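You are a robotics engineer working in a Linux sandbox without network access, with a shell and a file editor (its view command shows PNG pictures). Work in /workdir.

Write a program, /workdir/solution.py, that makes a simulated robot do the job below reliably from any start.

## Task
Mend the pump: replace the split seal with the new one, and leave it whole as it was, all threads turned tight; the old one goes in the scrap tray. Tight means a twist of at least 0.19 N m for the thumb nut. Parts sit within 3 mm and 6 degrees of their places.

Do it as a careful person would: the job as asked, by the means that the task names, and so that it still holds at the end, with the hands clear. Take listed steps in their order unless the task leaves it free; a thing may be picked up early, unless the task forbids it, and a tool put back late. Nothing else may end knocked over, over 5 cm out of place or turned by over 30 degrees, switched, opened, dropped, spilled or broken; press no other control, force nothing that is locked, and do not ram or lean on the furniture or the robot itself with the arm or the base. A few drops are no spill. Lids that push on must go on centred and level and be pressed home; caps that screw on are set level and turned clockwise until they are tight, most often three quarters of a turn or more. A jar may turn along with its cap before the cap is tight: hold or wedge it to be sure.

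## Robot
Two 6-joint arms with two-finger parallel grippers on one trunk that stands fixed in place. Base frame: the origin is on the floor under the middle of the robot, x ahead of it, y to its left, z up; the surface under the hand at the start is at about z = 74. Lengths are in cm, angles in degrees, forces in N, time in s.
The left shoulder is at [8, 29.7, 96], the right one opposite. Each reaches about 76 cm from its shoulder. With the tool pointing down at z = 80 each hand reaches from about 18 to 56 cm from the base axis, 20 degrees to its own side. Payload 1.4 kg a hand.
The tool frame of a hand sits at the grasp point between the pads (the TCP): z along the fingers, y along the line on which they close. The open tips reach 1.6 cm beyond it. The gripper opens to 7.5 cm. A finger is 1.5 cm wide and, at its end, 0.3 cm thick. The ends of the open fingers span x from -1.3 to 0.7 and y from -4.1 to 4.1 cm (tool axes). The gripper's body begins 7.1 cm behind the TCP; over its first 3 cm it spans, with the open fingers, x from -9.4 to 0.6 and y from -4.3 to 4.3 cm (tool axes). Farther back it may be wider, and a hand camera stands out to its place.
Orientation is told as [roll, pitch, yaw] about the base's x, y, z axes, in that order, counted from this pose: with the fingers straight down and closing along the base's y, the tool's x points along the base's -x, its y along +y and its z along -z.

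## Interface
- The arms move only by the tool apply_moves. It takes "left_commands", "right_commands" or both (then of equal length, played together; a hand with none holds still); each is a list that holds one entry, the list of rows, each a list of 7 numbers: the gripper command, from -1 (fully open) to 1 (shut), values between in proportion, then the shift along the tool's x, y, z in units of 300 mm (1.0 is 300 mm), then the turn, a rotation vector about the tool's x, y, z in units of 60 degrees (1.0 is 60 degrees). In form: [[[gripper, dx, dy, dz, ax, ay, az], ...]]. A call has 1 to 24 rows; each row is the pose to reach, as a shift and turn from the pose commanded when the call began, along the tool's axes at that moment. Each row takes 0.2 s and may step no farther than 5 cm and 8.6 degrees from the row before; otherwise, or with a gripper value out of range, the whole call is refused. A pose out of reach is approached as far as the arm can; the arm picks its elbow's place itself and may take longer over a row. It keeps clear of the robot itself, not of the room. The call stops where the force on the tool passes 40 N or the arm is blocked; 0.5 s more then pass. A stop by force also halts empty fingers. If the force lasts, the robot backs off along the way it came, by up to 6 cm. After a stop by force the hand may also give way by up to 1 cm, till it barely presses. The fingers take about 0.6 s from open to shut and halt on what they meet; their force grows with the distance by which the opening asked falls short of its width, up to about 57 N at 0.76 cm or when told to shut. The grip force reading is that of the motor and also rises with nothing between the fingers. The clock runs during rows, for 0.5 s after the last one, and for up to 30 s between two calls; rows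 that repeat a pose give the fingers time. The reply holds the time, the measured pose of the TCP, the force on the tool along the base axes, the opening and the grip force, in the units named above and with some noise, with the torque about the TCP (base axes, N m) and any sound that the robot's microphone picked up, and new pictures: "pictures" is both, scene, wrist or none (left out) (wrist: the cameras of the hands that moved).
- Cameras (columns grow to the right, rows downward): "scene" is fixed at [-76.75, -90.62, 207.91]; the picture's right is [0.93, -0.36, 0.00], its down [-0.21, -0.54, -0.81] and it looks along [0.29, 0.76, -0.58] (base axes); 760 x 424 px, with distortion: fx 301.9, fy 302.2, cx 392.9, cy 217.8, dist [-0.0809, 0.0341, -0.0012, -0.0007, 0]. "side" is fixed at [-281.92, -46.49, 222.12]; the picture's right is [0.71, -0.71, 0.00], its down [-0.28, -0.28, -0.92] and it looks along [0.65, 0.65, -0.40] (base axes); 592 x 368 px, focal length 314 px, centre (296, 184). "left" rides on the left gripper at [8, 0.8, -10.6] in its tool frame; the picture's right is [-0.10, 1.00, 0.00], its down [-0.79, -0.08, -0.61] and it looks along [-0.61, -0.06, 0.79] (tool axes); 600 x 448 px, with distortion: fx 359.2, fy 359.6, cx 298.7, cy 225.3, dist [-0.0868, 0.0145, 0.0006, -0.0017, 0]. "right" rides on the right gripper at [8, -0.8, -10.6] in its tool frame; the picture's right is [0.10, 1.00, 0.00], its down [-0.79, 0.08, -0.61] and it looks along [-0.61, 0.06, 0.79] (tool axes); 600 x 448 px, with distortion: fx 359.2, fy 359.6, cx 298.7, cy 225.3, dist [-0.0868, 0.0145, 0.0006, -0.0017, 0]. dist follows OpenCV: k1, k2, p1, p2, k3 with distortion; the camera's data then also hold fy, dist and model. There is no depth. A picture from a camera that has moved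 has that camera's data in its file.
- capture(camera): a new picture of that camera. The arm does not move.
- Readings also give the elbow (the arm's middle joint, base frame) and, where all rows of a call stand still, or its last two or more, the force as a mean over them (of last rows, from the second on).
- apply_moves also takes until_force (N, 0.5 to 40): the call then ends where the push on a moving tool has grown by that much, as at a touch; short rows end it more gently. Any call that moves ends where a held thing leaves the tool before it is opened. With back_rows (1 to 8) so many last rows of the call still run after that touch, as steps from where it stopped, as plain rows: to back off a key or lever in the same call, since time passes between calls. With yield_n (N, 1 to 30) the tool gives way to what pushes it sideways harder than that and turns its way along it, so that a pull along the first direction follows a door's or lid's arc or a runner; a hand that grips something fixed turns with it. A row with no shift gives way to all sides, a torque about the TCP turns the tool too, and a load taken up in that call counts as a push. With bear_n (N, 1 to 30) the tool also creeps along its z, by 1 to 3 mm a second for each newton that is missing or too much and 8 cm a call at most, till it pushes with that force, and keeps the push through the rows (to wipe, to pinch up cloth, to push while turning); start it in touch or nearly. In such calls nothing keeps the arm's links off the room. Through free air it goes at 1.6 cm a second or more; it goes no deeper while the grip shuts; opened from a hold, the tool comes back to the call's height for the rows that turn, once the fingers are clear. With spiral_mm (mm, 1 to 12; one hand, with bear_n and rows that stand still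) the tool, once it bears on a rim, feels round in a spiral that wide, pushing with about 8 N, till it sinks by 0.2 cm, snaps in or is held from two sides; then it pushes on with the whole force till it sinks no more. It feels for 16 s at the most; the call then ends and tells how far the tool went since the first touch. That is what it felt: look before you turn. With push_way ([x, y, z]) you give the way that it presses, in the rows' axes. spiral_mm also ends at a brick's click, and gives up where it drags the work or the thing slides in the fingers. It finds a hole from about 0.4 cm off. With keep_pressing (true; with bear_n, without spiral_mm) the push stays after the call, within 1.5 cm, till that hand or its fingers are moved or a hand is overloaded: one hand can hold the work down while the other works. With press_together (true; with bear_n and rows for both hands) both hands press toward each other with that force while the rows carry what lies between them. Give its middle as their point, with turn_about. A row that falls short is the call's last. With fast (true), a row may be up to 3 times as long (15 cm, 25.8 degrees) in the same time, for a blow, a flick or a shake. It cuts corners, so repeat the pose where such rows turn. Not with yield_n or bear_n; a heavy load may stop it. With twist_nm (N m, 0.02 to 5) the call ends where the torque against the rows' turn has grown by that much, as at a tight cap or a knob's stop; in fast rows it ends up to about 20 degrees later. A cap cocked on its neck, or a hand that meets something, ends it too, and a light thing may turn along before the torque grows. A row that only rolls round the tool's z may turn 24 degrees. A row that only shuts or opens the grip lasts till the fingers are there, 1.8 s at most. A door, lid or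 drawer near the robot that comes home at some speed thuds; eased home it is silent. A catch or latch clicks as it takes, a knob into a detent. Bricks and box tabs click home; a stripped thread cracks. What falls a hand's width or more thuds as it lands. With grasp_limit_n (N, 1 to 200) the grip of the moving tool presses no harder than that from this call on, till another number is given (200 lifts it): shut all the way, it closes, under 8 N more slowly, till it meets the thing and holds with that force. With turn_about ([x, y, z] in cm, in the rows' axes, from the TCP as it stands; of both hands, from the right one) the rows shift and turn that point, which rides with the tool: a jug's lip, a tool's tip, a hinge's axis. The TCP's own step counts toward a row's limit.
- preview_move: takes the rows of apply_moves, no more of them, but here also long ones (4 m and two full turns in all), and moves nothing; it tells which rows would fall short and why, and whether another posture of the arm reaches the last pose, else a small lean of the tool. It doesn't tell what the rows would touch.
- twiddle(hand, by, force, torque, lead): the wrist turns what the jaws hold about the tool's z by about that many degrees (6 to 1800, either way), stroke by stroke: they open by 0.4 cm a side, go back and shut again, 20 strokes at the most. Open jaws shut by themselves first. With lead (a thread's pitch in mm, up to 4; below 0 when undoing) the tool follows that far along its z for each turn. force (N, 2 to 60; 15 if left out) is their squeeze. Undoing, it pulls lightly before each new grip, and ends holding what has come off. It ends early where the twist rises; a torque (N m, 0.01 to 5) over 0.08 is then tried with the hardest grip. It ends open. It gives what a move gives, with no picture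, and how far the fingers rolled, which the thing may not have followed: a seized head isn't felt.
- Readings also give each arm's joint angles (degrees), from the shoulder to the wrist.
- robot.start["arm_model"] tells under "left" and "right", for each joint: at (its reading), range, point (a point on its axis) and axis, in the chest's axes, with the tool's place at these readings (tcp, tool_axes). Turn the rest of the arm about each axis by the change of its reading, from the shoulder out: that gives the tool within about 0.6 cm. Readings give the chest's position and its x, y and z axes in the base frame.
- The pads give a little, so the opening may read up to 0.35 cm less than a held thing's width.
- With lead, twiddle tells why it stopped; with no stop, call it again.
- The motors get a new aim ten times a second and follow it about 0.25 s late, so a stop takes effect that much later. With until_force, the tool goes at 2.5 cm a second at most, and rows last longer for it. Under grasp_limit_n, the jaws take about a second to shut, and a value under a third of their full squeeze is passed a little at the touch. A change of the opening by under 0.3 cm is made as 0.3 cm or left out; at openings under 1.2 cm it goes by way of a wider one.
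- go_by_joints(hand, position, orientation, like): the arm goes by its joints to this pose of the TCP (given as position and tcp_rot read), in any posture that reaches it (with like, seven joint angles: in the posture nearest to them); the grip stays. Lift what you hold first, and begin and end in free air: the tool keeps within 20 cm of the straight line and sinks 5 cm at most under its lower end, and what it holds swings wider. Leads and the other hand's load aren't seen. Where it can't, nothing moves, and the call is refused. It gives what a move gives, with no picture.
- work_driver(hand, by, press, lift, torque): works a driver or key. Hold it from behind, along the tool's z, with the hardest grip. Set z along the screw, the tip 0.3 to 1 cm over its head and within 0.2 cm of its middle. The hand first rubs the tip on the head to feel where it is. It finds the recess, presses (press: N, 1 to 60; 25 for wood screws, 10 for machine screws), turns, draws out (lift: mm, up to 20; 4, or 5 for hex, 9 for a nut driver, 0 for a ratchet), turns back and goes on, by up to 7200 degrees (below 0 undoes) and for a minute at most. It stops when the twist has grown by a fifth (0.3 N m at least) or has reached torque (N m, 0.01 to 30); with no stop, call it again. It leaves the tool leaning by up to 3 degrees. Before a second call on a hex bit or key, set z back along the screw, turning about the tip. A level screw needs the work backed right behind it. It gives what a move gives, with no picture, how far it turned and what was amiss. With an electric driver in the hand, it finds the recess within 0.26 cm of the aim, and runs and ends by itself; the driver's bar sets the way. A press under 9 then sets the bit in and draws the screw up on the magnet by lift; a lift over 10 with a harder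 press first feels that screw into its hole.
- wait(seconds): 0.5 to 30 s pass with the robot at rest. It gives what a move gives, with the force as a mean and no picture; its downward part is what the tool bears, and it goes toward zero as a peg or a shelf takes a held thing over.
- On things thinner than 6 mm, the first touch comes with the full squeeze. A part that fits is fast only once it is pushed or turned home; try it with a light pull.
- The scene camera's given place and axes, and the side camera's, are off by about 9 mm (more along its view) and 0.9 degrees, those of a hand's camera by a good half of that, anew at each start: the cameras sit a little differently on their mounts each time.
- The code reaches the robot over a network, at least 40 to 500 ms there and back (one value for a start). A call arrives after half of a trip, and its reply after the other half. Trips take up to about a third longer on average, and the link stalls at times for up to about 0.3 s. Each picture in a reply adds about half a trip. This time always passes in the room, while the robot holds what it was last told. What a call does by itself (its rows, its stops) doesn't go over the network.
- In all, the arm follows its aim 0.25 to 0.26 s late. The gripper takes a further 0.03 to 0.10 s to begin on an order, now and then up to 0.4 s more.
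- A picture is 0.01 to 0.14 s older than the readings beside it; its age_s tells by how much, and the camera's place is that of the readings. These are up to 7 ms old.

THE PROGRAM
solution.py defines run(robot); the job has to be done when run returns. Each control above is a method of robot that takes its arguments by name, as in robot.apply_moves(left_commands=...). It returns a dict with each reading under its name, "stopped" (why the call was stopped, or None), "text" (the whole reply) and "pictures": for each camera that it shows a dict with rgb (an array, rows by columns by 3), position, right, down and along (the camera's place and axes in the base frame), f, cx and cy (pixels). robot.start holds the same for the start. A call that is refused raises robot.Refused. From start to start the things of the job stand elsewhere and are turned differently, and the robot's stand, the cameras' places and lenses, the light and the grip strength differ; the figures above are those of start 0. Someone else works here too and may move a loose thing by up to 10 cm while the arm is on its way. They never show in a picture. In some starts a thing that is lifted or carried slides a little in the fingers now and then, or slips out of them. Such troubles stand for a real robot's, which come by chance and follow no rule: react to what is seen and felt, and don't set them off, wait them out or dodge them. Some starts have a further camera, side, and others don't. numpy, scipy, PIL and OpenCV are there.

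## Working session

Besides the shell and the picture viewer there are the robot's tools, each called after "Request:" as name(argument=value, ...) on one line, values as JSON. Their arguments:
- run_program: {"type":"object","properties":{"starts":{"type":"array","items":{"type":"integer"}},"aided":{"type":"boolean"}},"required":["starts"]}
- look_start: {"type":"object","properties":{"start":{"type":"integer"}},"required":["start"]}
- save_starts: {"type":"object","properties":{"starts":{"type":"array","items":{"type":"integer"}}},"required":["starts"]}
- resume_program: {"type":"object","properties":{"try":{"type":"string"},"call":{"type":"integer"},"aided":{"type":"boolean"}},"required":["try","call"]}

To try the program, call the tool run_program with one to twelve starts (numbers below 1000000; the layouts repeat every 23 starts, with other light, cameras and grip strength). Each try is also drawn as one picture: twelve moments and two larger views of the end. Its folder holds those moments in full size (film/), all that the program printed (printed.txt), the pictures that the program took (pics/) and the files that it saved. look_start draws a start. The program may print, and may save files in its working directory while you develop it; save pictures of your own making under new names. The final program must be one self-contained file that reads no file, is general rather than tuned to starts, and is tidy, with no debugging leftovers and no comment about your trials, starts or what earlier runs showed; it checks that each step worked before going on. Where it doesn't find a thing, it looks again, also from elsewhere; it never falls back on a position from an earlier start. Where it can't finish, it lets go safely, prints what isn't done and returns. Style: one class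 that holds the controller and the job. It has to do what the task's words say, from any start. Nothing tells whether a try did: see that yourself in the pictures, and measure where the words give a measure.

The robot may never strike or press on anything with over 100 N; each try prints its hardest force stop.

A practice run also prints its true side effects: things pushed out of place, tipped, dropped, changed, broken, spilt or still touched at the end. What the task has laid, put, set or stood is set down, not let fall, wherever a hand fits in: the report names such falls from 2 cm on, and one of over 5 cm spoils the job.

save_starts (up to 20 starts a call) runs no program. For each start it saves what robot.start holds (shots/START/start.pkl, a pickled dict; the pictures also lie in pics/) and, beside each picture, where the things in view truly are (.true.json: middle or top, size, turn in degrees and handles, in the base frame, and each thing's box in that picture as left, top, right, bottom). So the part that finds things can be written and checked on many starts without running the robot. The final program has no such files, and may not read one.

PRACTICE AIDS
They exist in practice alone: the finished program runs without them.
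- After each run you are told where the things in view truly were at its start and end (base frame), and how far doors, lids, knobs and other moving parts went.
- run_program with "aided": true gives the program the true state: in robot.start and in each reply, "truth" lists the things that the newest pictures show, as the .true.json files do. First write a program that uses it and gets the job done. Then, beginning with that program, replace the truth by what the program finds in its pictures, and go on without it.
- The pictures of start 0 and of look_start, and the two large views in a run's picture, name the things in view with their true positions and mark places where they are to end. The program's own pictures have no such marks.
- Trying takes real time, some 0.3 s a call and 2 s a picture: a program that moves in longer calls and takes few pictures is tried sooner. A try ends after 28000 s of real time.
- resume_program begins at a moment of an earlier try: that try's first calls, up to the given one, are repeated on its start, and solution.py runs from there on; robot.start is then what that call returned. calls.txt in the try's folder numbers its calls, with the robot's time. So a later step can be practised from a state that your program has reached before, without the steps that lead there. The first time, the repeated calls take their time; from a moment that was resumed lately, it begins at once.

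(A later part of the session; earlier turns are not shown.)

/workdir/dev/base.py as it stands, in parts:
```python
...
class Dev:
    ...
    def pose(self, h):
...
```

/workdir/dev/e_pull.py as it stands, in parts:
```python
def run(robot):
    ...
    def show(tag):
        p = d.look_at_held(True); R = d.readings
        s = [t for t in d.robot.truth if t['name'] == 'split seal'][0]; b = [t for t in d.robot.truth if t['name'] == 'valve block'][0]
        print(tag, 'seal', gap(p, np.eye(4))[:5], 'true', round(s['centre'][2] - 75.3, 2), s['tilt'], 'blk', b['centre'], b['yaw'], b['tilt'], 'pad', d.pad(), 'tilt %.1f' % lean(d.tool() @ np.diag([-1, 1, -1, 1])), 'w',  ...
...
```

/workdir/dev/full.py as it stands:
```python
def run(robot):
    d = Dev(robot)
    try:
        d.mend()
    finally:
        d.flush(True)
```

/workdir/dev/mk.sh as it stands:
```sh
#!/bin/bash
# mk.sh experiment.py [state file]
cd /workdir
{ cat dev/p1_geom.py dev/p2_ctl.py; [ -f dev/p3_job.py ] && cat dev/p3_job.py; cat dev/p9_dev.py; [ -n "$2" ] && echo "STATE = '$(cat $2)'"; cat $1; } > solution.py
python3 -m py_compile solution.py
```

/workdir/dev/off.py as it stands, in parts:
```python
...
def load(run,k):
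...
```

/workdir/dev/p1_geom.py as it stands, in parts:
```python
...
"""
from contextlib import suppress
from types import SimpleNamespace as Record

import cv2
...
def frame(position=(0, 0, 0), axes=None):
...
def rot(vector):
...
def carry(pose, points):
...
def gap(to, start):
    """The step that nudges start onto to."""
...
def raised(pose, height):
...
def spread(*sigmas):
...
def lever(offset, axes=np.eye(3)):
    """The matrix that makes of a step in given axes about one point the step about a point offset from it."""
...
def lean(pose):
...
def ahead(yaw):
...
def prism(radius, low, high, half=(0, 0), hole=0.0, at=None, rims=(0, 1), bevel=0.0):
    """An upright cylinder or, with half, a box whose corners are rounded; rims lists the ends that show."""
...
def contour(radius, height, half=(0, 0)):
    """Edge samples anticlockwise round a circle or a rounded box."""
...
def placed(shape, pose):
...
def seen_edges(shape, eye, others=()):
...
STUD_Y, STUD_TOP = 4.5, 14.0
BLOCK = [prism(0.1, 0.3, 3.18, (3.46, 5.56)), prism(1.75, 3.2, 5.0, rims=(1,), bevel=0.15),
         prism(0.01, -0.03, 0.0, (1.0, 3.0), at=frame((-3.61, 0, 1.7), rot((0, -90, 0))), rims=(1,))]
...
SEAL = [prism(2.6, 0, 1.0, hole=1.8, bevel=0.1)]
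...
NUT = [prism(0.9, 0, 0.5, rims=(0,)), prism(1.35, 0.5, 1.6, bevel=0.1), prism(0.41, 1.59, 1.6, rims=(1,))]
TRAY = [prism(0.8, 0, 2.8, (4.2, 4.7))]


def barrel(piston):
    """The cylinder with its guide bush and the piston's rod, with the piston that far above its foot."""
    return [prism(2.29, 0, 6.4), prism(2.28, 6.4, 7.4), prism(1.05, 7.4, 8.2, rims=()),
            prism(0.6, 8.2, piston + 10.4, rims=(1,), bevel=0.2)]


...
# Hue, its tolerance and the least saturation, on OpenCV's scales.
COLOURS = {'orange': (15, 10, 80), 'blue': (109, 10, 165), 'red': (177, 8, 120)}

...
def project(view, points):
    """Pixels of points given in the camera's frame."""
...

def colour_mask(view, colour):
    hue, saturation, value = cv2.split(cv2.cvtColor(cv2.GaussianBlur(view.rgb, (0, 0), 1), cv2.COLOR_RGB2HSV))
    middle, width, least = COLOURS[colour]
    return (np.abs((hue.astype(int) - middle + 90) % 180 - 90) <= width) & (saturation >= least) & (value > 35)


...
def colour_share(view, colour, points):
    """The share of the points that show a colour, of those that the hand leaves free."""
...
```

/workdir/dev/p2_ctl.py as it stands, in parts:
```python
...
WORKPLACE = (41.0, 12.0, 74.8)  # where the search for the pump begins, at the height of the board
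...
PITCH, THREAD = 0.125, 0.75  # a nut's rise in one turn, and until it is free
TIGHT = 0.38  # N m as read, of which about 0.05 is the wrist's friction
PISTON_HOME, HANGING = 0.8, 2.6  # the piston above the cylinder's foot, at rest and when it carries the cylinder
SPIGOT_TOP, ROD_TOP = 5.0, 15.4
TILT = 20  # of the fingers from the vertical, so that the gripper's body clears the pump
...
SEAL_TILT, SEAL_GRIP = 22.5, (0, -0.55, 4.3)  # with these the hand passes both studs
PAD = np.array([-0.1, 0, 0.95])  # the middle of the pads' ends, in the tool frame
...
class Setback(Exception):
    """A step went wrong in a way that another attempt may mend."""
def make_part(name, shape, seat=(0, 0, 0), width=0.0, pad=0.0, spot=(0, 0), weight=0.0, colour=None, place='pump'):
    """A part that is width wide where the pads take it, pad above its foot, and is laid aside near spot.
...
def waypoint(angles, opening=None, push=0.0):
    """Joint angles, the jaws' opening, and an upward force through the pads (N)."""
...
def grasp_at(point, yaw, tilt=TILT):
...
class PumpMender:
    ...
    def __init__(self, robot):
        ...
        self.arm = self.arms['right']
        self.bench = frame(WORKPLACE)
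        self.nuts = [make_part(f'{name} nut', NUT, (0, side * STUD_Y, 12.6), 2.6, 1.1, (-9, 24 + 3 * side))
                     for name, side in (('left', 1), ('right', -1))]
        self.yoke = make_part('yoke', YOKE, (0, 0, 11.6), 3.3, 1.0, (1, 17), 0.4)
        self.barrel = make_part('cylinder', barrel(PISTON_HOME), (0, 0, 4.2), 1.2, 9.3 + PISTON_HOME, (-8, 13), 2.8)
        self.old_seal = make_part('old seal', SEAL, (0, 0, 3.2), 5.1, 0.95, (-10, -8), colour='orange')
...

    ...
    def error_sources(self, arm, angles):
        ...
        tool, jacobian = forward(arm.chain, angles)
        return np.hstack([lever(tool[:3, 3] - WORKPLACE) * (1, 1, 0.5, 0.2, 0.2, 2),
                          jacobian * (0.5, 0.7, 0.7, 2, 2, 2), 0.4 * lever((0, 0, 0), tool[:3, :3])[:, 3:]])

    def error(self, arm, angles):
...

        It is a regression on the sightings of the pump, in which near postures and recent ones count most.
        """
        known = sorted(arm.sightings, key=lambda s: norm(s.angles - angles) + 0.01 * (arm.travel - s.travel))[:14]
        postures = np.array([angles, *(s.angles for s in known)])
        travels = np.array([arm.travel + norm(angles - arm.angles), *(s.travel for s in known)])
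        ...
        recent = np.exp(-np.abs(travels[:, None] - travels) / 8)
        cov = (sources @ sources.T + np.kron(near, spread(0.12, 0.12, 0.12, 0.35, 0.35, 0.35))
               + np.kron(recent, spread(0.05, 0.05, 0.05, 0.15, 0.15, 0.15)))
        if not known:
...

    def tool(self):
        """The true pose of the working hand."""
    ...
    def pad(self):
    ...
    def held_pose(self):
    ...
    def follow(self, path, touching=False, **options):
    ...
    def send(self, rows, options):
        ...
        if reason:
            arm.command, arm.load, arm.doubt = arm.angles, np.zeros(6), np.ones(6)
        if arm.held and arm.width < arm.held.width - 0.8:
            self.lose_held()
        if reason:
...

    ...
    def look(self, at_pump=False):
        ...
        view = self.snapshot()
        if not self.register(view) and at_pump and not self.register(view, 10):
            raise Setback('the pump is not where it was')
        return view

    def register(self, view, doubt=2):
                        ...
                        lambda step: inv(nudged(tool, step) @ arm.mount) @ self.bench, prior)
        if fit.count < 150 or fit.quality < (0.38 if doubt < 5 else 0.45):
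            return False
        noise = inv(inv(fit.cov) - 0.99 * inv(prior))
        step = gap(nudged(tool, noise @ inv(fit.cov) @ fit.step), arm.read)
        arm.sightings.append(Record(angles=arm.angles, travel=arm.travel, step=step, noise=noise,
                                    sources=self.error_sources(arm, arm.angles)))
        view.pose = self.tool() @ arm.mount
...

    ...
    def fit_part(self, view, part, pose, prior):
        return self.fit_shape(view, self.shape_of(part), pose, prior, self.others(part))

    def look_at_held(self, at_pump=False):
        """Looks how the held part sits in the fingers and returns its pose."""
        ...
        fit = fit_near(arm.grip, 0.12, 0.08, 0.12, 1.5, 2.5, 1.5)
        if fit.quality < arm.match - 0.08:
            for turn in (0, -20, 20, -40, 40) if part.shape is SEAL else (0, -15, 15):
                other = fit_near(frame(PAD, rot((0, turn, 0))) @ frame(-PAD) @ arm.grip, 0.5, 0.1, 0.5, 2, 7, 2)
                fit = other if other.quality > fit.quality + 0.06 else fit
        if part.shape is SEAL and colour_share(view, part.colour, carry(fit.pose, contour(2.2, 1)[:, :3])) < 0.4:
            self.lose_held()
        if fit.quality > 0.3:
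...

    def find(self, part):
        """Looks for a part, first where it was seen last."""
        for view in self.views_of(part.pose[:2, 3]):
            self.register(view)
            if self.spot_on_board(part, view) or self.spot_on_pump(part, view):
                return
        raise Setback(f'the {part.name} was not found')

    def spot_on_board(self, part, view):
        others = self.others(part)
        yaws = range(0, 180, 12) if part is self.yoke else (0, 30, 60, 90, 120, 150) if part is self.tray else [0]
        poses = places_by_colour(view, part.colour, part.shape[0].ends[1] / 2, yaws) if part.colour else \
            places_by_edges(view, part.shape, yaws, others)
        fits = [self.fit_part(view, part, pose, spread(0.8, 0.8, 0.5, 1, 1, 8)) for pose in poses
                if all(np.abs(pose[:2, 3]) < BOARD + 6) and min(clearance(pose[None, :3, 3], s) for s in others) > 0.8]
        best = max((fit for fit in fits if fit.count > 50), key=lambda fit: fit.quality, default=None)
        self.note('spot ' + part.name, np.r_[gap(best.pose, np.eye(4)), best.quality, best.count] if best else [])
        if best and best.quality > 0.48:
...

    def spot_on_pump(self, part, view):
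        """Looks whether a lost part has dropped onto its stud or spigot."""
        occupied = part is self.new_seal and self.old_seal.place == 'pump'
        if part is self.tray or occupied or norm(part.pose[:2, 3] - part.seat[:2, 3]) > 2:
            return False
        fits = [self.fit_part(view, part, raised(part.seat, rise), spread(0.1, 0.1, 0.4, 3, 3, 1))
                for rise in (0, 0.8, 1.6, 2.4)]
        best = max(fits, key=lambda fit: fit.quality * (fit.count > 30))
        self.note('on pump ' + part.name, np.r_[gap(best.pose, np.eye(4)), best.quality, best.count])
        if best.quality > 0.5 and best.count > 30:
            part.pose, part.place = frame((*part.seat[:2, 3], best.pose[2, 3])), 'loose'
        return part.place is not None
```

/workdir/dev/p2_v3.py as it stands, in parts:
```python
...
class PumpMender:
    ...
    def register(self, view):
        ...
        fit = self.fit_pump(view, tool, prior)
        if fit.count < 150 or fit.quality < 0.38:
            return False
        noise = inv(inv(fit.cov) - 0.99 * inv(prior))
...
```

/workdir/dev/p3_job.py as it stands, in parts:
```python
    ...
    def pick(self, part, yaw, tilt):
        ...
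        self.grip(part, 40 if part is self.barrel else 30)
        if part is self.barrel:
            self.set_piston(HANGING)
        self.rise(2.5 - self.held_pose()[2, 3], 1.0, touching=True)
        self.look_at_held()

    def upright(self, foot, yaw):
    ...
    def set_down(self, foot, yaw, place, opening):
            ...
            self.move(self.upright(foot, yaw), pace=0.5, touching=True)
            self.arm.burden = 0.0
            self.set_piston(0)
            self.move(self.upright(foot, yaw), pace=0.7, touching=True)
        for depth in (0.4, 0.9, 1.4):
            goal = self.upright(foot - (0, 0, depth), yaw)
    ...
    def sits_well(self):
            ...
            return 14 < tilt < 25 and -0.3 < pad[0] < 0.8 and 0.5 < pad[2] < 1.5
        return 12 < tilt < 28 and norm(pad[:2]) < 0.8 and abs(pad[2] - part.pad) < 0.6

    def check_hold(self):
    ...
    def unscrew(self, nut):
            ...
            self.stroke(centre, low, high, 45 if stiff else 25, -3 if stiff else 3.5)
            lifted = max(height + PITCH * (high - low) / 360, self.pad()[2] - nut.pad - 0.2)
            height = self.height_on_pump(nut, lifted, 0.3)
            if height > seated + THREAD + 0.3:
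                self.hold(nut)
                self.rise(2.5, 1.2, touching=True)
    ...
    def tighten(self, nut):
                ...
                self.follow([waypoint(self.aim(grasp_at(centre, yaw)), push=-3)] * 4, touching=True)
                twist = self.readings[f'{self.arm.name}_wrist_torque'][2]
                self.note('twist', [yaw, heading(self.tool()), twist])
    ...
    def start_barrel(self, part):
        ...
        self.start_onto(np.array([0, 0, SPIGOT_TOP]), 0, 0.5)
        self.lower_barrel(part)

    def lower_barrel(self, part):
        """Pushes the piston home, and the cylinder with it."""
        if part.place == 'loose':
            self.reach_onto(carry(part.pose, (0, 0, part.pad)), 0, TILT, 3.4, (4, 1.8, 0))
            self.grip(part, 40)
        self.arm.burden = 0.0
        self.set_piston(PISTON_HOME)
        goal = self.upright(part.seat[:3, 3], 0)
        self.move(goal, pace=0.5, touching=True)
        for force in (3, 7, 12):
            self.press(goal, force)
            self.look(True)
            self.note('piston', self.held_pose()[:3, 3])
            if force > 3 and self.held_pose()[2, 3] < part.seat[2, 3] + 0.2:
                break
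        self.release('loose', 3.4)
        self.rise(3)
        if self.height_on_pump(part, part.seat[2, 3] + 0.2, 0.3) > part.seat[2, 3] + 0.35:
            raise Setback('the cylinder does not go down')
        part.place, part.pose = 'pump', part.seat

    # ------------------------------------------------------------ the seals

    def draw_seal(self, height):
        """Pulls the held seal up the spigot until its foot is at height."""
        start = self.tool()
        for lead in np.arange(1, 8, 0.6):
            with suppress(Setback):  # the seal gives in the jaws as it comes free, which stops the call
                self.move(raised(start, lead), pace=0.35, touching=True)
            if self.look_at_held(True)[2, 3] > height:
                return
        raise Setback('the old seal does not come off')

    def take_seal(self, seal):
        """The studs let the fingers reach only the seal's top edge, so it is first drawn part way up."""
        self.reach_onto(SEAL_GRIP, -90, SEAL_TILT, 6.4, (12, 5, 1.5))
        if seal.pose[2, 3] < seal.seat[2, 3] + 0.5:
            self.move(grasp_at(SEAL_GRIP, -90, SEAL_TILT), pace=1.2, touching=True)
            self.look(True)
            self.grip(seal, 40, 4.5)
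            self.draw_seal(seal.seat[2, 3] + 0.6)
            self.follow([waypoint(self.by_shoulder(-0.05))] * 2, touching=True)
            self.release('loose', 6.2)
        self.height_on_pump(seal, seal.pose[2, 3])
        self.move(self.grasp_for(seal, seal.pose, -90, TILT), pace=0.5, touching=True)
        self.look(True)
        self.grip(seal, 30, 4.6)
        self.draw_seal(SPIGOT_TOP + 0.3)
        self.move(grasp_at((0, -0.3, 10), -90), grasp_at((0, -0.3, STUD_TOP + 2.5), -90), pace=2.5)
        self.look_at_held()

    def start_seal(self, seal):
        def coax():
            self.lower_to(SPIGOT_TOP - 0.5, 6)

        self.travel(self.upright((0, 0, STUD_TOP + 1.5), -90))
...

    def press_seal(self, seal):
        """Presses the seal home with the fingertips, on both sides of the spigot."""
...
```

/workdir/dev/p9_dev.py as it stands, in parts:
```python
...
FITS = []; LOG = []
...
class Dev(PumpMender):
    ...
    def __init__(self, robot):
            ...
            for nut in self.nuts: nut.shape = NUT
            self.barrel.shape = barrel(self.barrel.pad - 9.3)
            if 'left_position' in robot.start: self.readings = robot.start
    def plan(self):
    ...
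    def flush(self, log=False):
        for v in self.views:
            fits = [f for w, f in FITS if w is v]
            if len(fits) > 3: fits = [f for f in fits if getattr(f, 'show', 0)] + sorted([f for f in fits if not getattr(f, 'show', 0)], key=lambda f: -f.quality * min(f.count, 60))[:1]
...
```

View /workdir/pics/s.png

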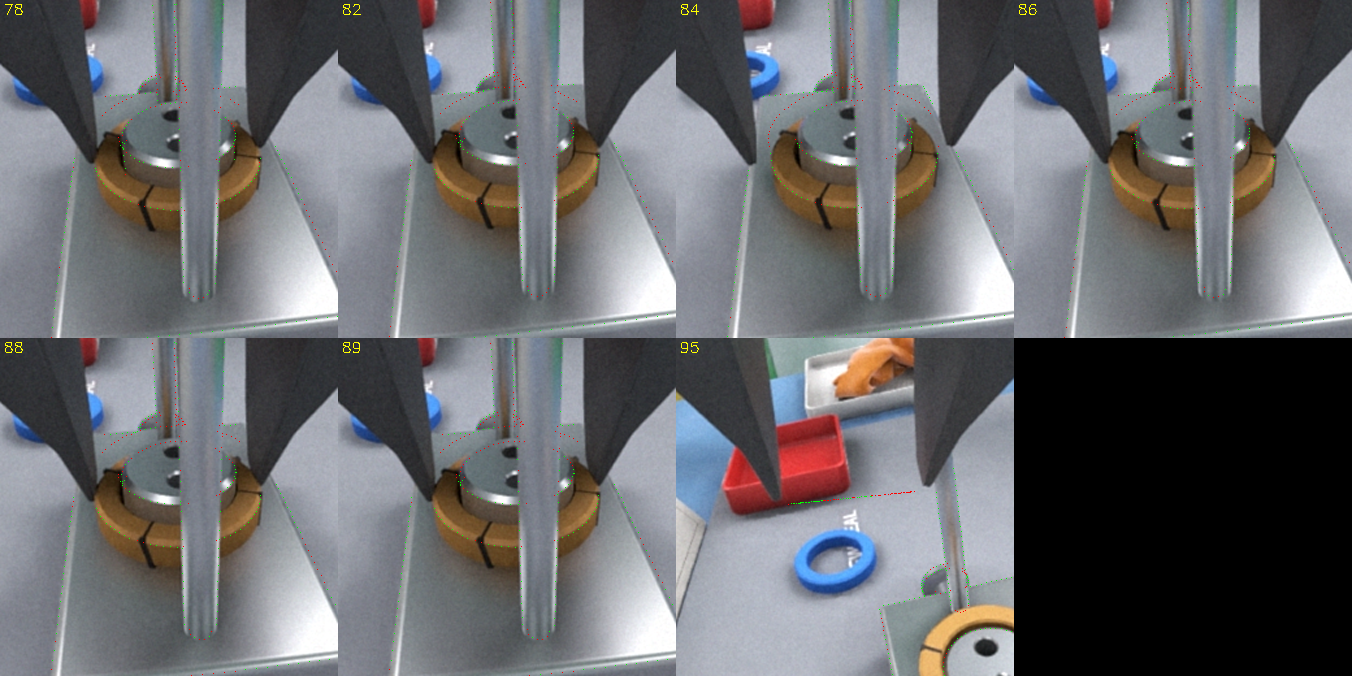

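```bash
cd /workdir && grep -n -E "spot old|on pump old" runs/030_start2/printed.txt | cut -c1-150 | tail -8; cat > /tmp/b.py <<'E'
exec(open('/workdir/dev/off.py').read())
# HSV of the seal's faces in held views
import glob
for run,k,col in (('030_start0',125,'blue'),('030_start2',137,'blue'),('030_start2',151,'blue'),('030_start0',119,'orange'),('030_start2',97,'orange'),('030_start2',78,'orange')):
    v=load(run,k); hsv=cv2.cvtColor(cv2.GaussianBlur(v.rgb,(0,0),1),cv2.COLOR_RGB2HSV)
    h,w,l=COLOURS[col]
    m=(np.abs((hsv[...,0].astype(int)-h+90)%180-90)<=w+4)&(hsv[...,1]>70); m[:,:200]=0; m[:,400:]=0; m[:120]=0;m[260:]=0
    m=cv2.erode(m.astype(np.uint8),np.ones((5,5)))>0
    print(run,k,m.sum(),[np.percentile(hsv[...,c][m],(2,20,50,98)) for c in range(3)])
# background saturation over all shots
for n in range(20):
    d=pickle.load(open(f'/workdir/shots/{n}/start.pkl','rb')); rgb=d['pictures']['left']['rgb']
    hsv=cv2.cvtColor(cv2.GaussianBlur(rgb,(0,0),1),cv2.COLOR_RGB2HSV)
    grey=(hsv[...,1]<70)&(hsv[...,2]>80)
    print(n,np.median(hsv[grey],0),np.percentile(hsv[...,1][grey],90),end=' | ')
E
python3 /tmp/b.py; python3 dev/show.py 030_start2 3 0.8 all 71 72 132
```

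```text
165:    on pump old seal [ -0.01  -0.05   3.75   0.46   3.08  -0.     0.38 123.  ] Fz -1.9 w 7.49 v122 r0.58/679
166:    spot old seal [] Fz -3.6 w 7.49 v123 r0.64/277
167:    on pump old seal [ 0.03  0.14  2.94 -0.41 -0.79  0.    0.62 34.  ] Fz -3.6 w 7.49 v123 r0.64/277
174:    spot old seal [-3.38 12.56 -0.19  0.04  0.    0.    0.33 53.  ] Fz 0.7 w 7.49 v130 r0.63/673
175:    on pump old seal [ -0.03  -0.04   3.03  -1.34  -1.5    0.     0.34 126.  ] Fz 0.7 w 7.49 v130 r0.63/673
176:    spot old seal [] Fz -2.0 w 7.49 v131 r0.59/629
177:    on pump old seal [  0.1   -0.     4.25   2.86   3.89  -0.     0.39 107.  ] Fz -2.0 w 7.49 v131 r0.59/629
178:    spot old seal [-4.18 18.53  0.11 -0.11  0.07 -0.01  0.53 74.  ] Fz -2.4 w 7.49 v132 r0.60/671
030_start0 125 8692 [array([107., 108., 109., 113.]), array([ 83., 168., 179., 206.]), array([ 75., 140., 202., 246.])]
030_start2 137 5862 [array([107., 108., 109., 111.]), array([144., 161., 183., 201.]), array([114.22, 148.  , 210.  , 253.  ])]
030_start2 151 6028 [array([107., 108., 109., 111.]), array([145., 159., 180., 200.]), array([119., 154., 212., 254.])]
030_start0 119 5868 [array([14., 16., 17., 18.]), array([105., 117., 124., 154.]), array([ 97., 126., 170., 196.])]
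030_start2 97 3788 [array([15., 16., 16., 17.]), array([131., 146., 155., 166.]), array([ 59.,  98., 122., 185.])]
030_start2 78 3854 [array([12., 15., 16., 17.]), array([ 78., 141., 152., 174.]), array([ 43.,  82., 101., 164.])]
0 [111.  37. 193.] 41.0 | 1 [116.  30. 164.] 34.0 | 2 [111.  20. 176.] 25.0 | 3 [113.  44. 185.] 49.0 | 4 [109.  36. 198.] 41.0 | 5 [118.  24. 146.] 29.0 | 6 [109.  29. 153.] 34.0 | 7 [110.  49. 217.] 54.0 | 8 [107.  40. 160.] 44.0 | 9 [112.  53. 203.] 56.0 | 10 [112.  34. 193.] 40.0 | 11 [109.  44. 182.] 47.0 | 12 [109.  46. 180.] 50.0 | 13 [107.  54. 192.] 58.0 | 14 [109.  28. 167.] 32.0 | 15 [109.  23. 171.] 28.0 | 16 [112.  43. 166.] 49.0 | 17 [109.  32. 157.] 36.0 | 18 [122.  19. 177.] 23.0 | 19 [116.  30. 160.] 36.0 | 
```

View /workdir/pics/s.png

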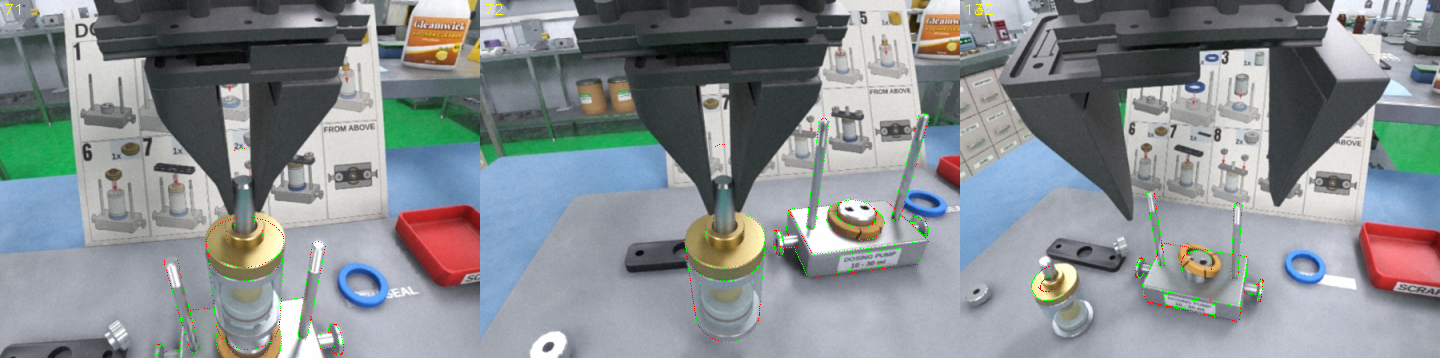

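```bash
cd /workdir && cat > /tmp/c.py <<'E'
exec(open('/workdir/dev/off.py').read())
for run,ks in (('030_start2',(70,71,72,73)),('030_start0',(99,100,101))):
  for k in ks:
    v=load(run,k); tr={t['name']:t for t in v.meta['truth']}
    o=np.array([*tr['valve block']['centre'][:2],74.8])
    print(k,'pad',carry(v.tool,PAD),'tilt',lean(v.tool@np.diag([-1,1,-1,1])).round(1),[(n[-6:],np.subtract(t['centre'],o),t.get('tilt')) for n,t in tr.items() if n in('pump cylinder','pump piston','guide bush')])
E
python3 /tmp/c.py; python3 dev/show.py 030_start2 2 2.2 200,400,0,260 71 72
```

```text
70 pad [ 0.1  -0.04 14.3 ] tilt 20.0 [('linder', array([0. , 0. , 7.4]), 0), ('piston', array([ 0. ,  0. , 10.2]), 0), ('e bush', array([ 0. ,  0. , 11.2]), 0)]
71 pad [ 0.12  0.02 18.16] tilt 19.6 [('linder', array([-0.1,  0. , 11.2]), 0), ('piston', array([ 0.,  0., 14.]), 1), ('e bush', array([ 0.,  0., 15.]), 0)]
72 pad [-8.78 13.53 12.99] tilt 25.1 [('linder', array([-8.4, 13.5,  6.2]), 5), ('piston', array([-8.6, 13.5,  9. ]), 5), ('e bush', array([-8.7, 13.5, 10. ]), 5)]
73 pad [-7.35 12.8  13.54] tilt 20.6 [('linder', array([-8.1, 12.9,  3.2]), 0), ('piston', array([-8. , 12.9,  5.2]), 0), ('e bush', array([-8.1, 12.9,  7. ]), 0)]
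99 pad [-0.03  0.03 14.45] tilt 19.9 [('linder', array([0. , 0. , 7.4]), 0), ('piston', array([ 0. ,  0. , 10.2]), 0), ('e bush', array([ 0. ,  0. , 11.2]), 0)]
100 pad [-0.14  0.12 18.16] tilt 19.6 [('linder', array([0. , 0.1, 9.3]), 1), ('piston', array([-0.1,  0.1, 13.8]), 0), ('e bush', array([ 0. ,  0.1, 13.1]), 1)]
101 pad [-7.96 13.14 14.44] tilt 19.3 [('linder', array([-8. , 13.2,  5.7]), 1), ('piston', array([-8. , 13.2, 10.3]), 1), ('e bush', array([-8. , 13.2,  9.5]), 1)]
```

View /workdir/pics/s.png

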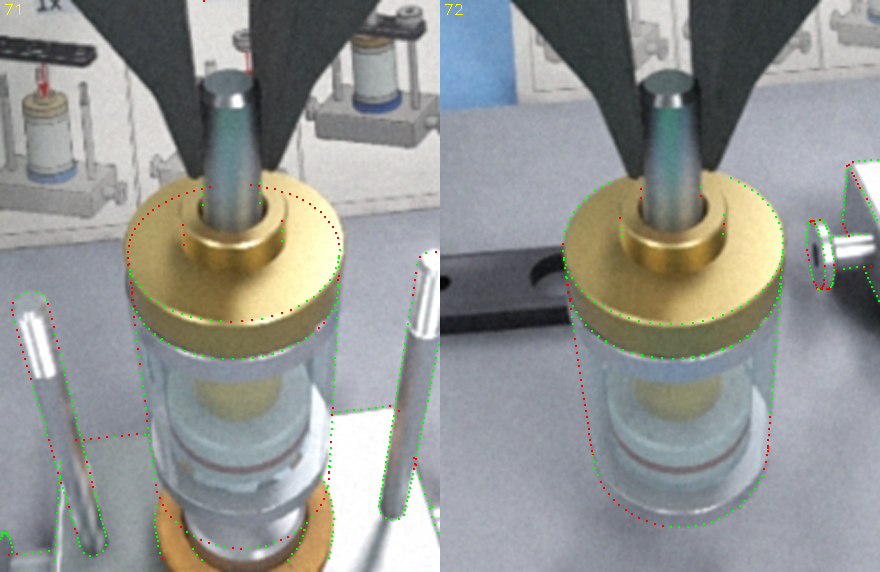

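```bash
cd /workdir && cp dev/p1_geom.py dev/p1_v4.py && cp dev/p2_ctl.py dev/p2_v4.py && cp dev/p3_job.py dev/p3_v4.py && cat > /tmp/ed.py <<'E'
def edit(path, *pairs):
    s = open(path).read()
    for a, b in pairs:
        assert s.count(a) == 1, (path, s.count(a), a)
        s = s.replace(a, b)
    open(path, 'w').write(s)
def replace_def(path, name, text):
    import re
    s = open(path).read()
    m = re.search(r'^( *)def %s\(.*?(?=\n\n\1(def |# ---)|\n\n\n|\Z)' % name, s, re.S | re.M)
    assert m, name
    s = s[:m.start()] + text.strip('\n') + s[m.end():]
    open(path, 'w').write(s)
P1, P2, P3, P9 = ('/workdir/dev/%s.py' % n for n in ('p1_geom', 'p2_ctl', 'p3_job', 'p9_dev'))
E
cp /tmp/ed.py dev/ed.py; cat > /tmp/e1.py <<'E'
exec(open('/workdir/dev/ed.py').read())
edit(P1, ('''TRAY = [prism(0.8, 0, 2.8, (4.2, 4.7))]


def barrel(piston):
    """The cylinder with its guide bush and the piston's rod, with the piston that far above its foot."""
    return [prism(2.29, 0, 6.4), prism(2.28, 6.4, 7.4), prism(1.05, 7.4, 8.2, rims=()),
            prism(0.6, 8.2, piston + 10.4, rims=(1,), bevel=0.2)]
''', '''TRAY = [prism(0.8, 0, 2.8, (4.2, 4.7))]
BARREL = [prism(2.29, 0, 6.4), prism(2.28, 6.4, 7.4), prism(1.05, 7.4, 8.2, rims=()),  # cylinder, guide bush
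          prism(0.6, 8.2, 11.2, rims=(1,), bevel=0.2)]  # the piston's rod
'''),
('''def colour_mask(view, colour):''', '''def colour_mask(view, colour, strictness=1.0):'''),
('''    return (np.abs((hue.astype(int) - middle + 90) % 180 - 90) <= width) & (saturation >= least) & (value > 35)
''', '''    off = np.abs((hue.astype(int) - middle + 90) % 180 - 90)
    return (off <= width) & (saturation >= strictness * least) & (value > 35)


def tinted(view, colour):
    """The view with only those edges that lie in or beside patches of a colour."""
    near = cv2.dilate(colour_mask(view, colour, 0.7).astype(np.uint8), np.ones((7, 7), np.uint8))[..., None]
    return Record(**{**vars(view), 'du': view.du * near, 'dv': view.dv * near})
'''),
("COLOURS = {'orange': (15, 10, 80), 'blue': (109, 10, 165)", "COLOURS = {'orange': (15, 10, 85), 'blue': (109, 10, 160)"))
edit(P2,
("PISTON_HOME, HANGING = 0.8, 2.6  # the piston above the cylinder's foot, at rest and when it carries the cylinder\n",
 "STROKE = 1.8  # how far the piston may rise before the cylinder comes along\n"),
("make_part('cylinder', barrel(PISTON_HOME), (0, 0, 4.2), 1.2, 9.3 + PISTON_HOME, (-8, 13), 2.8)", "make_part('cylinder', BARREL, (0, 0, 4.2), 1.2, 10.1, (-8, 13), 2.8)"),
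("        self.bench = frame(WORKPLACE)\n", "        self.bench, self.jolts = frame(WORKPLACE), 0\n"),
('''        known = sorted(arm.sightings, key=lambda s: norm(s.angles - angles) + 0.01 * (arm.travel - s.travel))[:14]
''', '''        older = sorted(arm.sightings[:-2], key=lambda s: norm(s.angles - angles) + 0.01 * (arm.travel - s.travel))
        known = arm.sightings[-2:] + older[:12]
        jolts = np.array([self.jolts, *(s.jolts for s in known)])
'''),
('''        cov = (sources @ sources.T + np.kron(near, spread(0.12, 0.12, 0.12, 0.35, 0.35, 0.35))
''', '''        slides = sources[:, [0, 1, 5]] * (0.06, 0.06, 0.3)
        cov = (sources @ sources.T + slides @ slides.T * np.kron(np.minimum.outer(jolts, jolts), np.ones((6, 6)))
               + np.kron(near, spread(0.12, 0.12, 0.12, 0.35, 0.35, 0.35))
'''),
("It is a regression on the sightings of the pump, in which near postures and recent ones count most.\n",
 "It is a regression on the sightings of the pump, in which near postures and recent ones count most.\n        The pump stands loose, so each jolt may have slid it a little, and the bench frame with it.\n"),
("return np.hstack([lever(tool[:3, 3] - WORKPLACE) *", "return np.hstack([lever(tool[:3, 3] - self.bench[:3, 3]) *"),
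("Record(angles=arm.angles, travel=arm.travel, step=step, noise=noise,\n", "Record(angles=arm.angles, travel=arm.travel, jolts=self.jolts, step=step, noise=noise,\n"),
("arm.width < arm.held.width - 0.8:", "arm.width < 0.75 * arm.held.width:"),
("            arm.command, arm.load, arm.doubt = arm.angles, np.zeros(6), np.ones(6)\n", "            arm.command, arm.load, arm.doubt = arm.angles, np.zeros(6), np.ones(6)\n            self.jolts += 4\n"),
('''        if not self.register(view) and at_pump and not self.register(view, 10):
            raise Setback('the pump is not where it was')
''', '''        if not self.register(view) and at_pump:
            self.jolts += 10
            if not self.register(view, 6):
                raise Setback('the pump is not where it was')
'''),
("        if fit.count < 150 or fit.quality < (0.38 if doubt < 5 else 0.45):\n", "        if fit.count < 150 or fit.quality < 0.38:\n"),
('''        return self.fit_shape(view, self.shape_of(part), pose, prior, self.others(part))
''', '''        view = tinted(view, part.colour) if part.colour else view
        return self.fit_shape(view, self.shape_of(part), pose, prior, self.others(part))
'''),
('''        if fit.quality < arm.match - 0.08:
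''', '''        if part is self.barrel:
            fit = max(fit, *(fit_near(self.with_stroke(rise), 0.12, 0.08, 0.25, 1.5, 2.5, 1.5)
                             for rise in np.linspace(0, STROKE, 4)), key=lambda fit: fit.quality)
        if fit.quality < arm.match - 0.08:
'''),
("        if part.shape is SEAL and colour_share(view, part.colour, carry(fit.pose, contour(2.2, 1)[:, :3])) < 0.4:\n", "        if part.shape is SEAL and fit.quality < 0.2:\n"),
('''    def look_at_held(self, at_pump=False):''', '''    def with_stroke(self, rise):
        """How the cylinder hangs below the hand if the held piston has risen that far in it."""
        grip = self.arm.grip
        return grip @ frame((0, 0, carry(inv(grip), PAD)[2] - self.barrel.pad - rise))

    def look_at_held(self, at_pump=False):'''),
)
replace_def(P2, 'find', '''
    def find(self, part):
        """Looks for a part, first where it was seen last. What looks like it is checked from another side."""
        for view in self.views_of(part.pose[:2, 3]):
            self.register(view)
            if self.spot_on_pump(part, view):
                return
            if self.spot_on_board(part, view):
                for other in islice(self.views_of(part.pose[:2, 3]), 8):
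                    if norm(other.pose[:3, 3] - view.pose[:3, 3]) > 6 and part.place:
                        self.register(other)
                        with suppress(Setback):
                            return self.locate(part, other, 0.8)
                        part.place = 'board'
                part.place = None
        raise Setback(f'the {part.name} was not found')
''')
replace_def(P2, 'spot_on_pump', '''
    def spot_on_pump(self, part, view):
        """Looks whether a lost part has dropped onto its stud or spigot; a seal may lie cocked there."""
        occupied = part is self.new_seal and self.old_seal.place in ('pump', 'loose')
        if part is self.tray or occupied or norm(part.pose[:2, 3] - part.seat[:2, 3]) > 4:
            return False
        fits = [self.fit_part(view, part, raised(part.seat, rise), spread(0.1, 0.1, 0.4, 3, 3, 1))
                for rise in (0, 0.8, 1.6, 2.4)]
        if part.shape is SEAL:
            fits += [self.fit_part(view, part, frame((0, 0, SPIGOT_TOP - 0.4), rot(22 * ahead(yaw))),
                                   spread(0.3, 0.3, 0.3, 8, 8, 1)) for yaw in range(0, 360, 60)]
        best = max(fits, key=lambda fit: fit.quality * (fit.count > 60))
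        self.note('on pump ' + part.name, np.r_[gap(best.pose, np.eye(4)), best.quality, best.count])
        if best.quality > 0.5 and best.count > 60:
            part.pose, part.place = best.pose, 'loose'
        return part.place is not None
''')
edit(P1, ("from contextlib import suppress\n", "from contextlib import suppress\nfrom itertools import islice\n"))
s = open(P3).read()
import re
s = re.sub(r'    def set_piston\(.*?\n\n(?=    def pick)', '', s, flags=re.S)
open(P3, 'w').write(s)
edit(P3,
('''        if part is self.barrel:
            self.set_piston(HANGING)
        self.rise(2.5 - self.held_pose()[2, 3], 1.0, touching=True)
''', '''        self.rise(2.5 + STROKE * (part is self.barrel), 1.0, touching=True)
'''),
('''            self.arm.burden = 0.0
            self.set_piston(0)
            self.move(self.upright(foot, yaw), pace=0.7, touching=True)
        for depth''', '''            self.arm.burden, self.arm.grip = 0.0, self.with_stroke(0)
            for force in (0, 1, 2, 3):
                if self.held_pose()[2, 3] > 0.5:
                    self.move(self.upright(foot, yaw), pace=0.5, touching=True, push=-force)
        for depth'''),
("        return 12 < tilt < 28 and norm(pad[:2]) < 0.8 and abs(pad[2] - part.pad) < 0.6\n",
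 "        return 12 < tilt < 28 and norm(pad[:2]) < 0.8 and (part is self.barrel or abs(pad[2] - part.pad) < 0.6)\n"),
('''            lifted = max(height + PITCH * (high - low) / 360, self.pad()[2] - nut.pad - 0.2)
            height = self.height_on_pump(nut, lifted, 0.3)
            if height > seated + THREAD + 0.3:
''', '''            self.jolts += stiff
            lifted = self.pad()[2] - nut.pad
            if lifted > STUD_TOP - 0.2 and self.arm.width > 2.2:
                nut.pose = frame(self.pad() - (0, 0, nut.pad))
            else:
                height = self.height_on_pump(nut, max(height + PITCH * (high - low) / 360, lifted - 0.2), 0.3)
            if nut.pose[2, 3] > seated + THREAD + 0.3:
'''),
("                twist = self.readings", "                self.jolts += 1\n                twist = self.readings"),
('''        self.set_piston(HANGING)
        for _ in range(3):
            self.move(self.upright((0, 0, SPIGOT_TOP + 1.5), 0), pace=0.7, touching=True)
''', '''        self.arm.grip = self.with_stroke(STROKE)
        for force in (0, 2, 4):
            self.move(self.upright((0, 0, SPIGOT_TOP + 1.5), 0), pace=0.7, touching=True, push=force)
'''),
('''            self.set_piston(HANGING)
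            self.move(*(self''', '''            arm.grip = self.with_stroke(STROKE)
            self.move(*(self'''),
)
replace_def(P3, 'lower_barrel', '''
    def lower_barrel(self, part):
        """Pushes the piston home by its rod, and then the cylinder by the guide bush."""
        if part.place == 'loose':
            self.reach_onto(carry(part.pose, (0, 0, part.pad)), 0, TILT, 3.4, (4, 1.8, 0))
            self.grip(part, 40)
        self.arm.burden, self.arm.grip = 0.0, self.with_stroke(0)
        goal = self.upright(part.seat[:3, 3], 0)
        self.move(goal, pace=0.5, touching=True)
        for force in (3, 7, 12):
            self.press(goal, force)
            self.look(True)
            self.note('piston', self.held_pose()[:3, 3])
        self.release('loose', 3.0)
        if self.height_on_pump(part, part.seat[2, 3] + 0.3, 0.4) > part.seat[2, 3] + 0.15:
            on_bush = grasp_at(carry(part.seat, (0.3, 0, 8.2)), 0)
            self.move(on_bush, pace=0.5, touching=True)
            for force in (5, 12):
                self.press(on_bush, force)
        self.rise(4)
        if self.height_on_pump(part, part.seat[2, 3] + 0.2, 0.3) > part.seat[2, 3] + 0.35:
            raise Setback('the cylinder does not go down')
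        part.place, part.pose = 'pump', part.seat
''')
replace_def(P3, 'draw_seal', '''
    def draw_seal(self, height):
        """Pulls the held seal up the spigot, a little harder each time, until its foot is above height."""
        start = self.tool()
        for lead in np.arange(1, 8, 0.5):
            self.jolts += 1
            with suppress(Setback):  # the seal gives in the jaws as it comes free, which stops the call
                self.move(raised(start, lead), pace=0.5, touching=True)
            self.note('lead', [lead, lead + start[2, 3] - self.tool()[2, 3]])
            if not self.arm.held:
                break
            if self.look_at_held(True)[2, 3] > height:
                return
        raise Setback('the old seal does not come off')
''')
replace_def(P3, 'take_seal', '''
    def take_seal(self, seal):
        """The studs let the fingers reach only the top edge of a seated seal, so it is drawn up in stages."""
        if lean(seal.pose) > 12:
            self.tamp(seal, (0, 4, 8))
        self.reach_onto(SEAL_GRIP, -90, SEAL_TILT, 6.4, (12, 5, 1.5))
        for _ in range(5):
            height = self.height_on_pump(seal, seal.pose[2, 3])
            low = height < seal.seat[2, 3] + 0.7
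            self.move(grasp_at(SEAL_GRIP, -90, SEAL_TILT) if low else grasp_at((0, -0.3, height + 0.65), -90),
                      pace=0.7, touching=True)
            self.look(True)
            self.grip(seal, 40, 4.5)
            self.draw_seal(seal.seat[2, 3] + 0.85 if low else SPIGOT_TOP + 0.3)
            if self.held_pose()[2, 3] > SPIGOT_TOP + 0.3:
                above = [grasp_at((0, -0.3, z), -90) for z in (10, STUD_TOP + 2.5) if z > self.pad()[2]]
                self.move(*above, pace=2.5)
                return self.look_at_held()
            self.follow([waypoint(self.by_shoulder(-0.05))] * 2, touching=True)
            self.release('loose', 6.2)
        raise Setback('the old seal does not come off')
''')
replace_def(P3, 'press_seal', '''
    def tamp(self, seal, forces):
        """Presses a seal down with the fingertips, on both sides of the spigot; returns the height of its foot."""
        def tips_on(height):
            return np.array([0, -0.45, height + 1.8])

        heights = (0.5,) if self.pad()[2] < 9 and norm(self.pad()[:2]) < 1.5 else (11, 4, 1.5)
        self.reach_onto(tips_on(seal.pose[2, 3]), -90, SEAL_TILT, 4.1, heights)
        for force in forces:
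            self.press(grasp_at(tips_on(max(seal.seat[2, 3], seal.pose[2, 3] - 0.8)), -90, SEAL_TILT), force)
            self.jolts += 1
            self.height_on_pump(seal, self.pad()[2] - 1.9, 0.2)
        self.move(grasp_at(tips_on(SPIGOT_TOP), -90, SEAL_TILT), pace=1, touching=True)
        height = self.height_on_pump(seal, seal.pose[2, 3])
        self.move(grasp_at((0, -0.45, STUD_TOP + 2.5), -90))
        return height

    def press_seal(self, seal):
        if self.tamp(seal, (0, 6, 12, 18, 24)) > seal.seat[2, 3] + 0.45:
            raise Setback('the new seal does not go home')
        seal.place, seal.pose = 'pump', seal.seat
''')
edit(P9, ("            self.barrel.shape = barrel(self.barrel.pad - 9.3)\n", "            self.barrel.shape = BARREL\n"),
 ("fits = [f for w, f in FITS if w is v]", "fits = [f for w, f in FITS if w.rgb is v.rgb]"))
E
python3 /tmp/e1.py && grep -n "HANGING\|PISTON_HOME\|set_piston\|barrel(" dev/p[123]_[gcj]*.py; dev/mk.sh dev/full.py; cat > /tmp/d.py <<'E'
exec(open('/workdir/dev/off.py').read())
class M(PumpMender):
    def __init__(s): pass
m=M()
for run,ks in (('031_start2',(78,82,84,88,91,92,93,94)),('030_start2',(78,88,97)),('030_start0',(107,110,115))):
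  for k in ks:
    v=load(run,k); tr={t['name']:t for t in v.meta['truth']}; z=tr['split seal']['centre'][2]-75.3
    out=[]
    for z0 in (3.2,3.7,4.2,4.7):
        f=m.fit_shape(tinted(v,'orange'),SEAL,frame((0,0,z0)),spread(.1,.1,.3,2,2,1),BLOCK); out.append('%.2f q%.2f'%(f.pose[2,3],f.quality))
    print(run,k,'true %.1f'%z,out)
E
python3 /tmp/d.py
```

```text
dev/p3_job.py:368:    def take_barrel(self, part):
dev/p3_job.py:379:    def start_barrel(self, part):
dev/p3_job.py:384:        self.lower_barrel(part)
dev/p3_job.py:386:    def lower_barrel(self, part):
031_start2 78 true 3.2 ['3.28 q0.48', '4.01 q0.49', '4.06 q0.50', '4.11 q0.44']
031_start2 82 true 3.2 ['3.30 q0.50', '3.98 q0.47', '4.05 q0.46', '4.12 q0.40']
031_start2 84 true 3.2 ['3.23 q0.53', '3.24 q0.47', '4.03 q0.37', '4.09 q0.34']
031_start2 88 true 3.2 ['3.38 q0.49', '4.07 q0.47', '4.13 q0.47', '4.18 q0.41']
031_start2 91 true 3.3 ['3.49 q0.51', '3.51 q0.46', '3.54 q0.46', '4.28 q0.32']
031_start2 92 true 3.4 ['3.54 q0.52', '3.59 q0.49', '3.62 q0.49', '4.42 q0.29']
031_start2 93 true 3.7 ['3.82 q0.60', '3.85 q0.60', '3.88 q0.59', '3.91 q0.53']
031_start2 94 true 3.9 ['3.98 q0.61', '4.02 q0.62', '4.07 q0.61', '4.11 q0.54']
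030_start2 78 true 3.2 ['3.29 q0.48', '4.01 q0.48', '4.09 q0.51', '4.16 q0.45']
030_start2 88 true 3.6 ['3.64 q0.56', '3.69 q0.56', '3.74 q0.59', '3.75 q0.53']
030_start2 97 true 4.3 ['4.24 q0.53', '4.33 q0.60', '4.34 q0.60', '4.35 q0.54']
030_start0 107 true 3.3 ['3.55 q0.50', '3.59 q0.44', '3.63 q0.44', '4.42 q0.36']
030_start0 110 true 4.0 ['4.20 q0.63', '4.22 q0.62', '4.23 q0.63', '4.25 q0.58']
030_start0 115 true 4.6 ['3.09 q0.10', '4.56 q0.60', '4.59 q0.58', '4.61 q0.55']
```

```bash
cd /workdir && cat > /tmp/d.py <<'E'
exec(open('/workdir/dev/off.py').read())
ims=[]
for run,k,z in (('031_start2',84,3.2),('030_start0',106,3.2),('030_start0',111,4.05),('030_start0',119,None)):
    v=load(run,k); sc=4
    im=cv2.resize(v.rgb[70:240,210:390,::-1],None,fx=sc,fy=sc,interpolation=cv2.INTER_CUBIC)
    if z:
        pose=frame((0,0,z)); E=seen_edges(SEAL,carry(inv(pose),v.pose[:3,3]),placed(BLOCK,inv(pose)))
        uv=project(v,carry(inv(v.pose)@pose,E[:,:3]))
        for p in uv:
            x,y=((p-(210,70)+.5)*sc-.5).round().astype(int)
            if 0<=x<im.shape[1] and 0<=y<im.shape[0]: im[y:y+2,x:x+2]=(0,255,0)
    ims.append(im[::-1,::-1])
cv2.imwrite('/workdir/pics/s.png',np.vstack([np.hstack(ims[:2]),np.hstack(ims[2:])]))
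E
python3 /tmp/d.py
```

```text
(no output)
```

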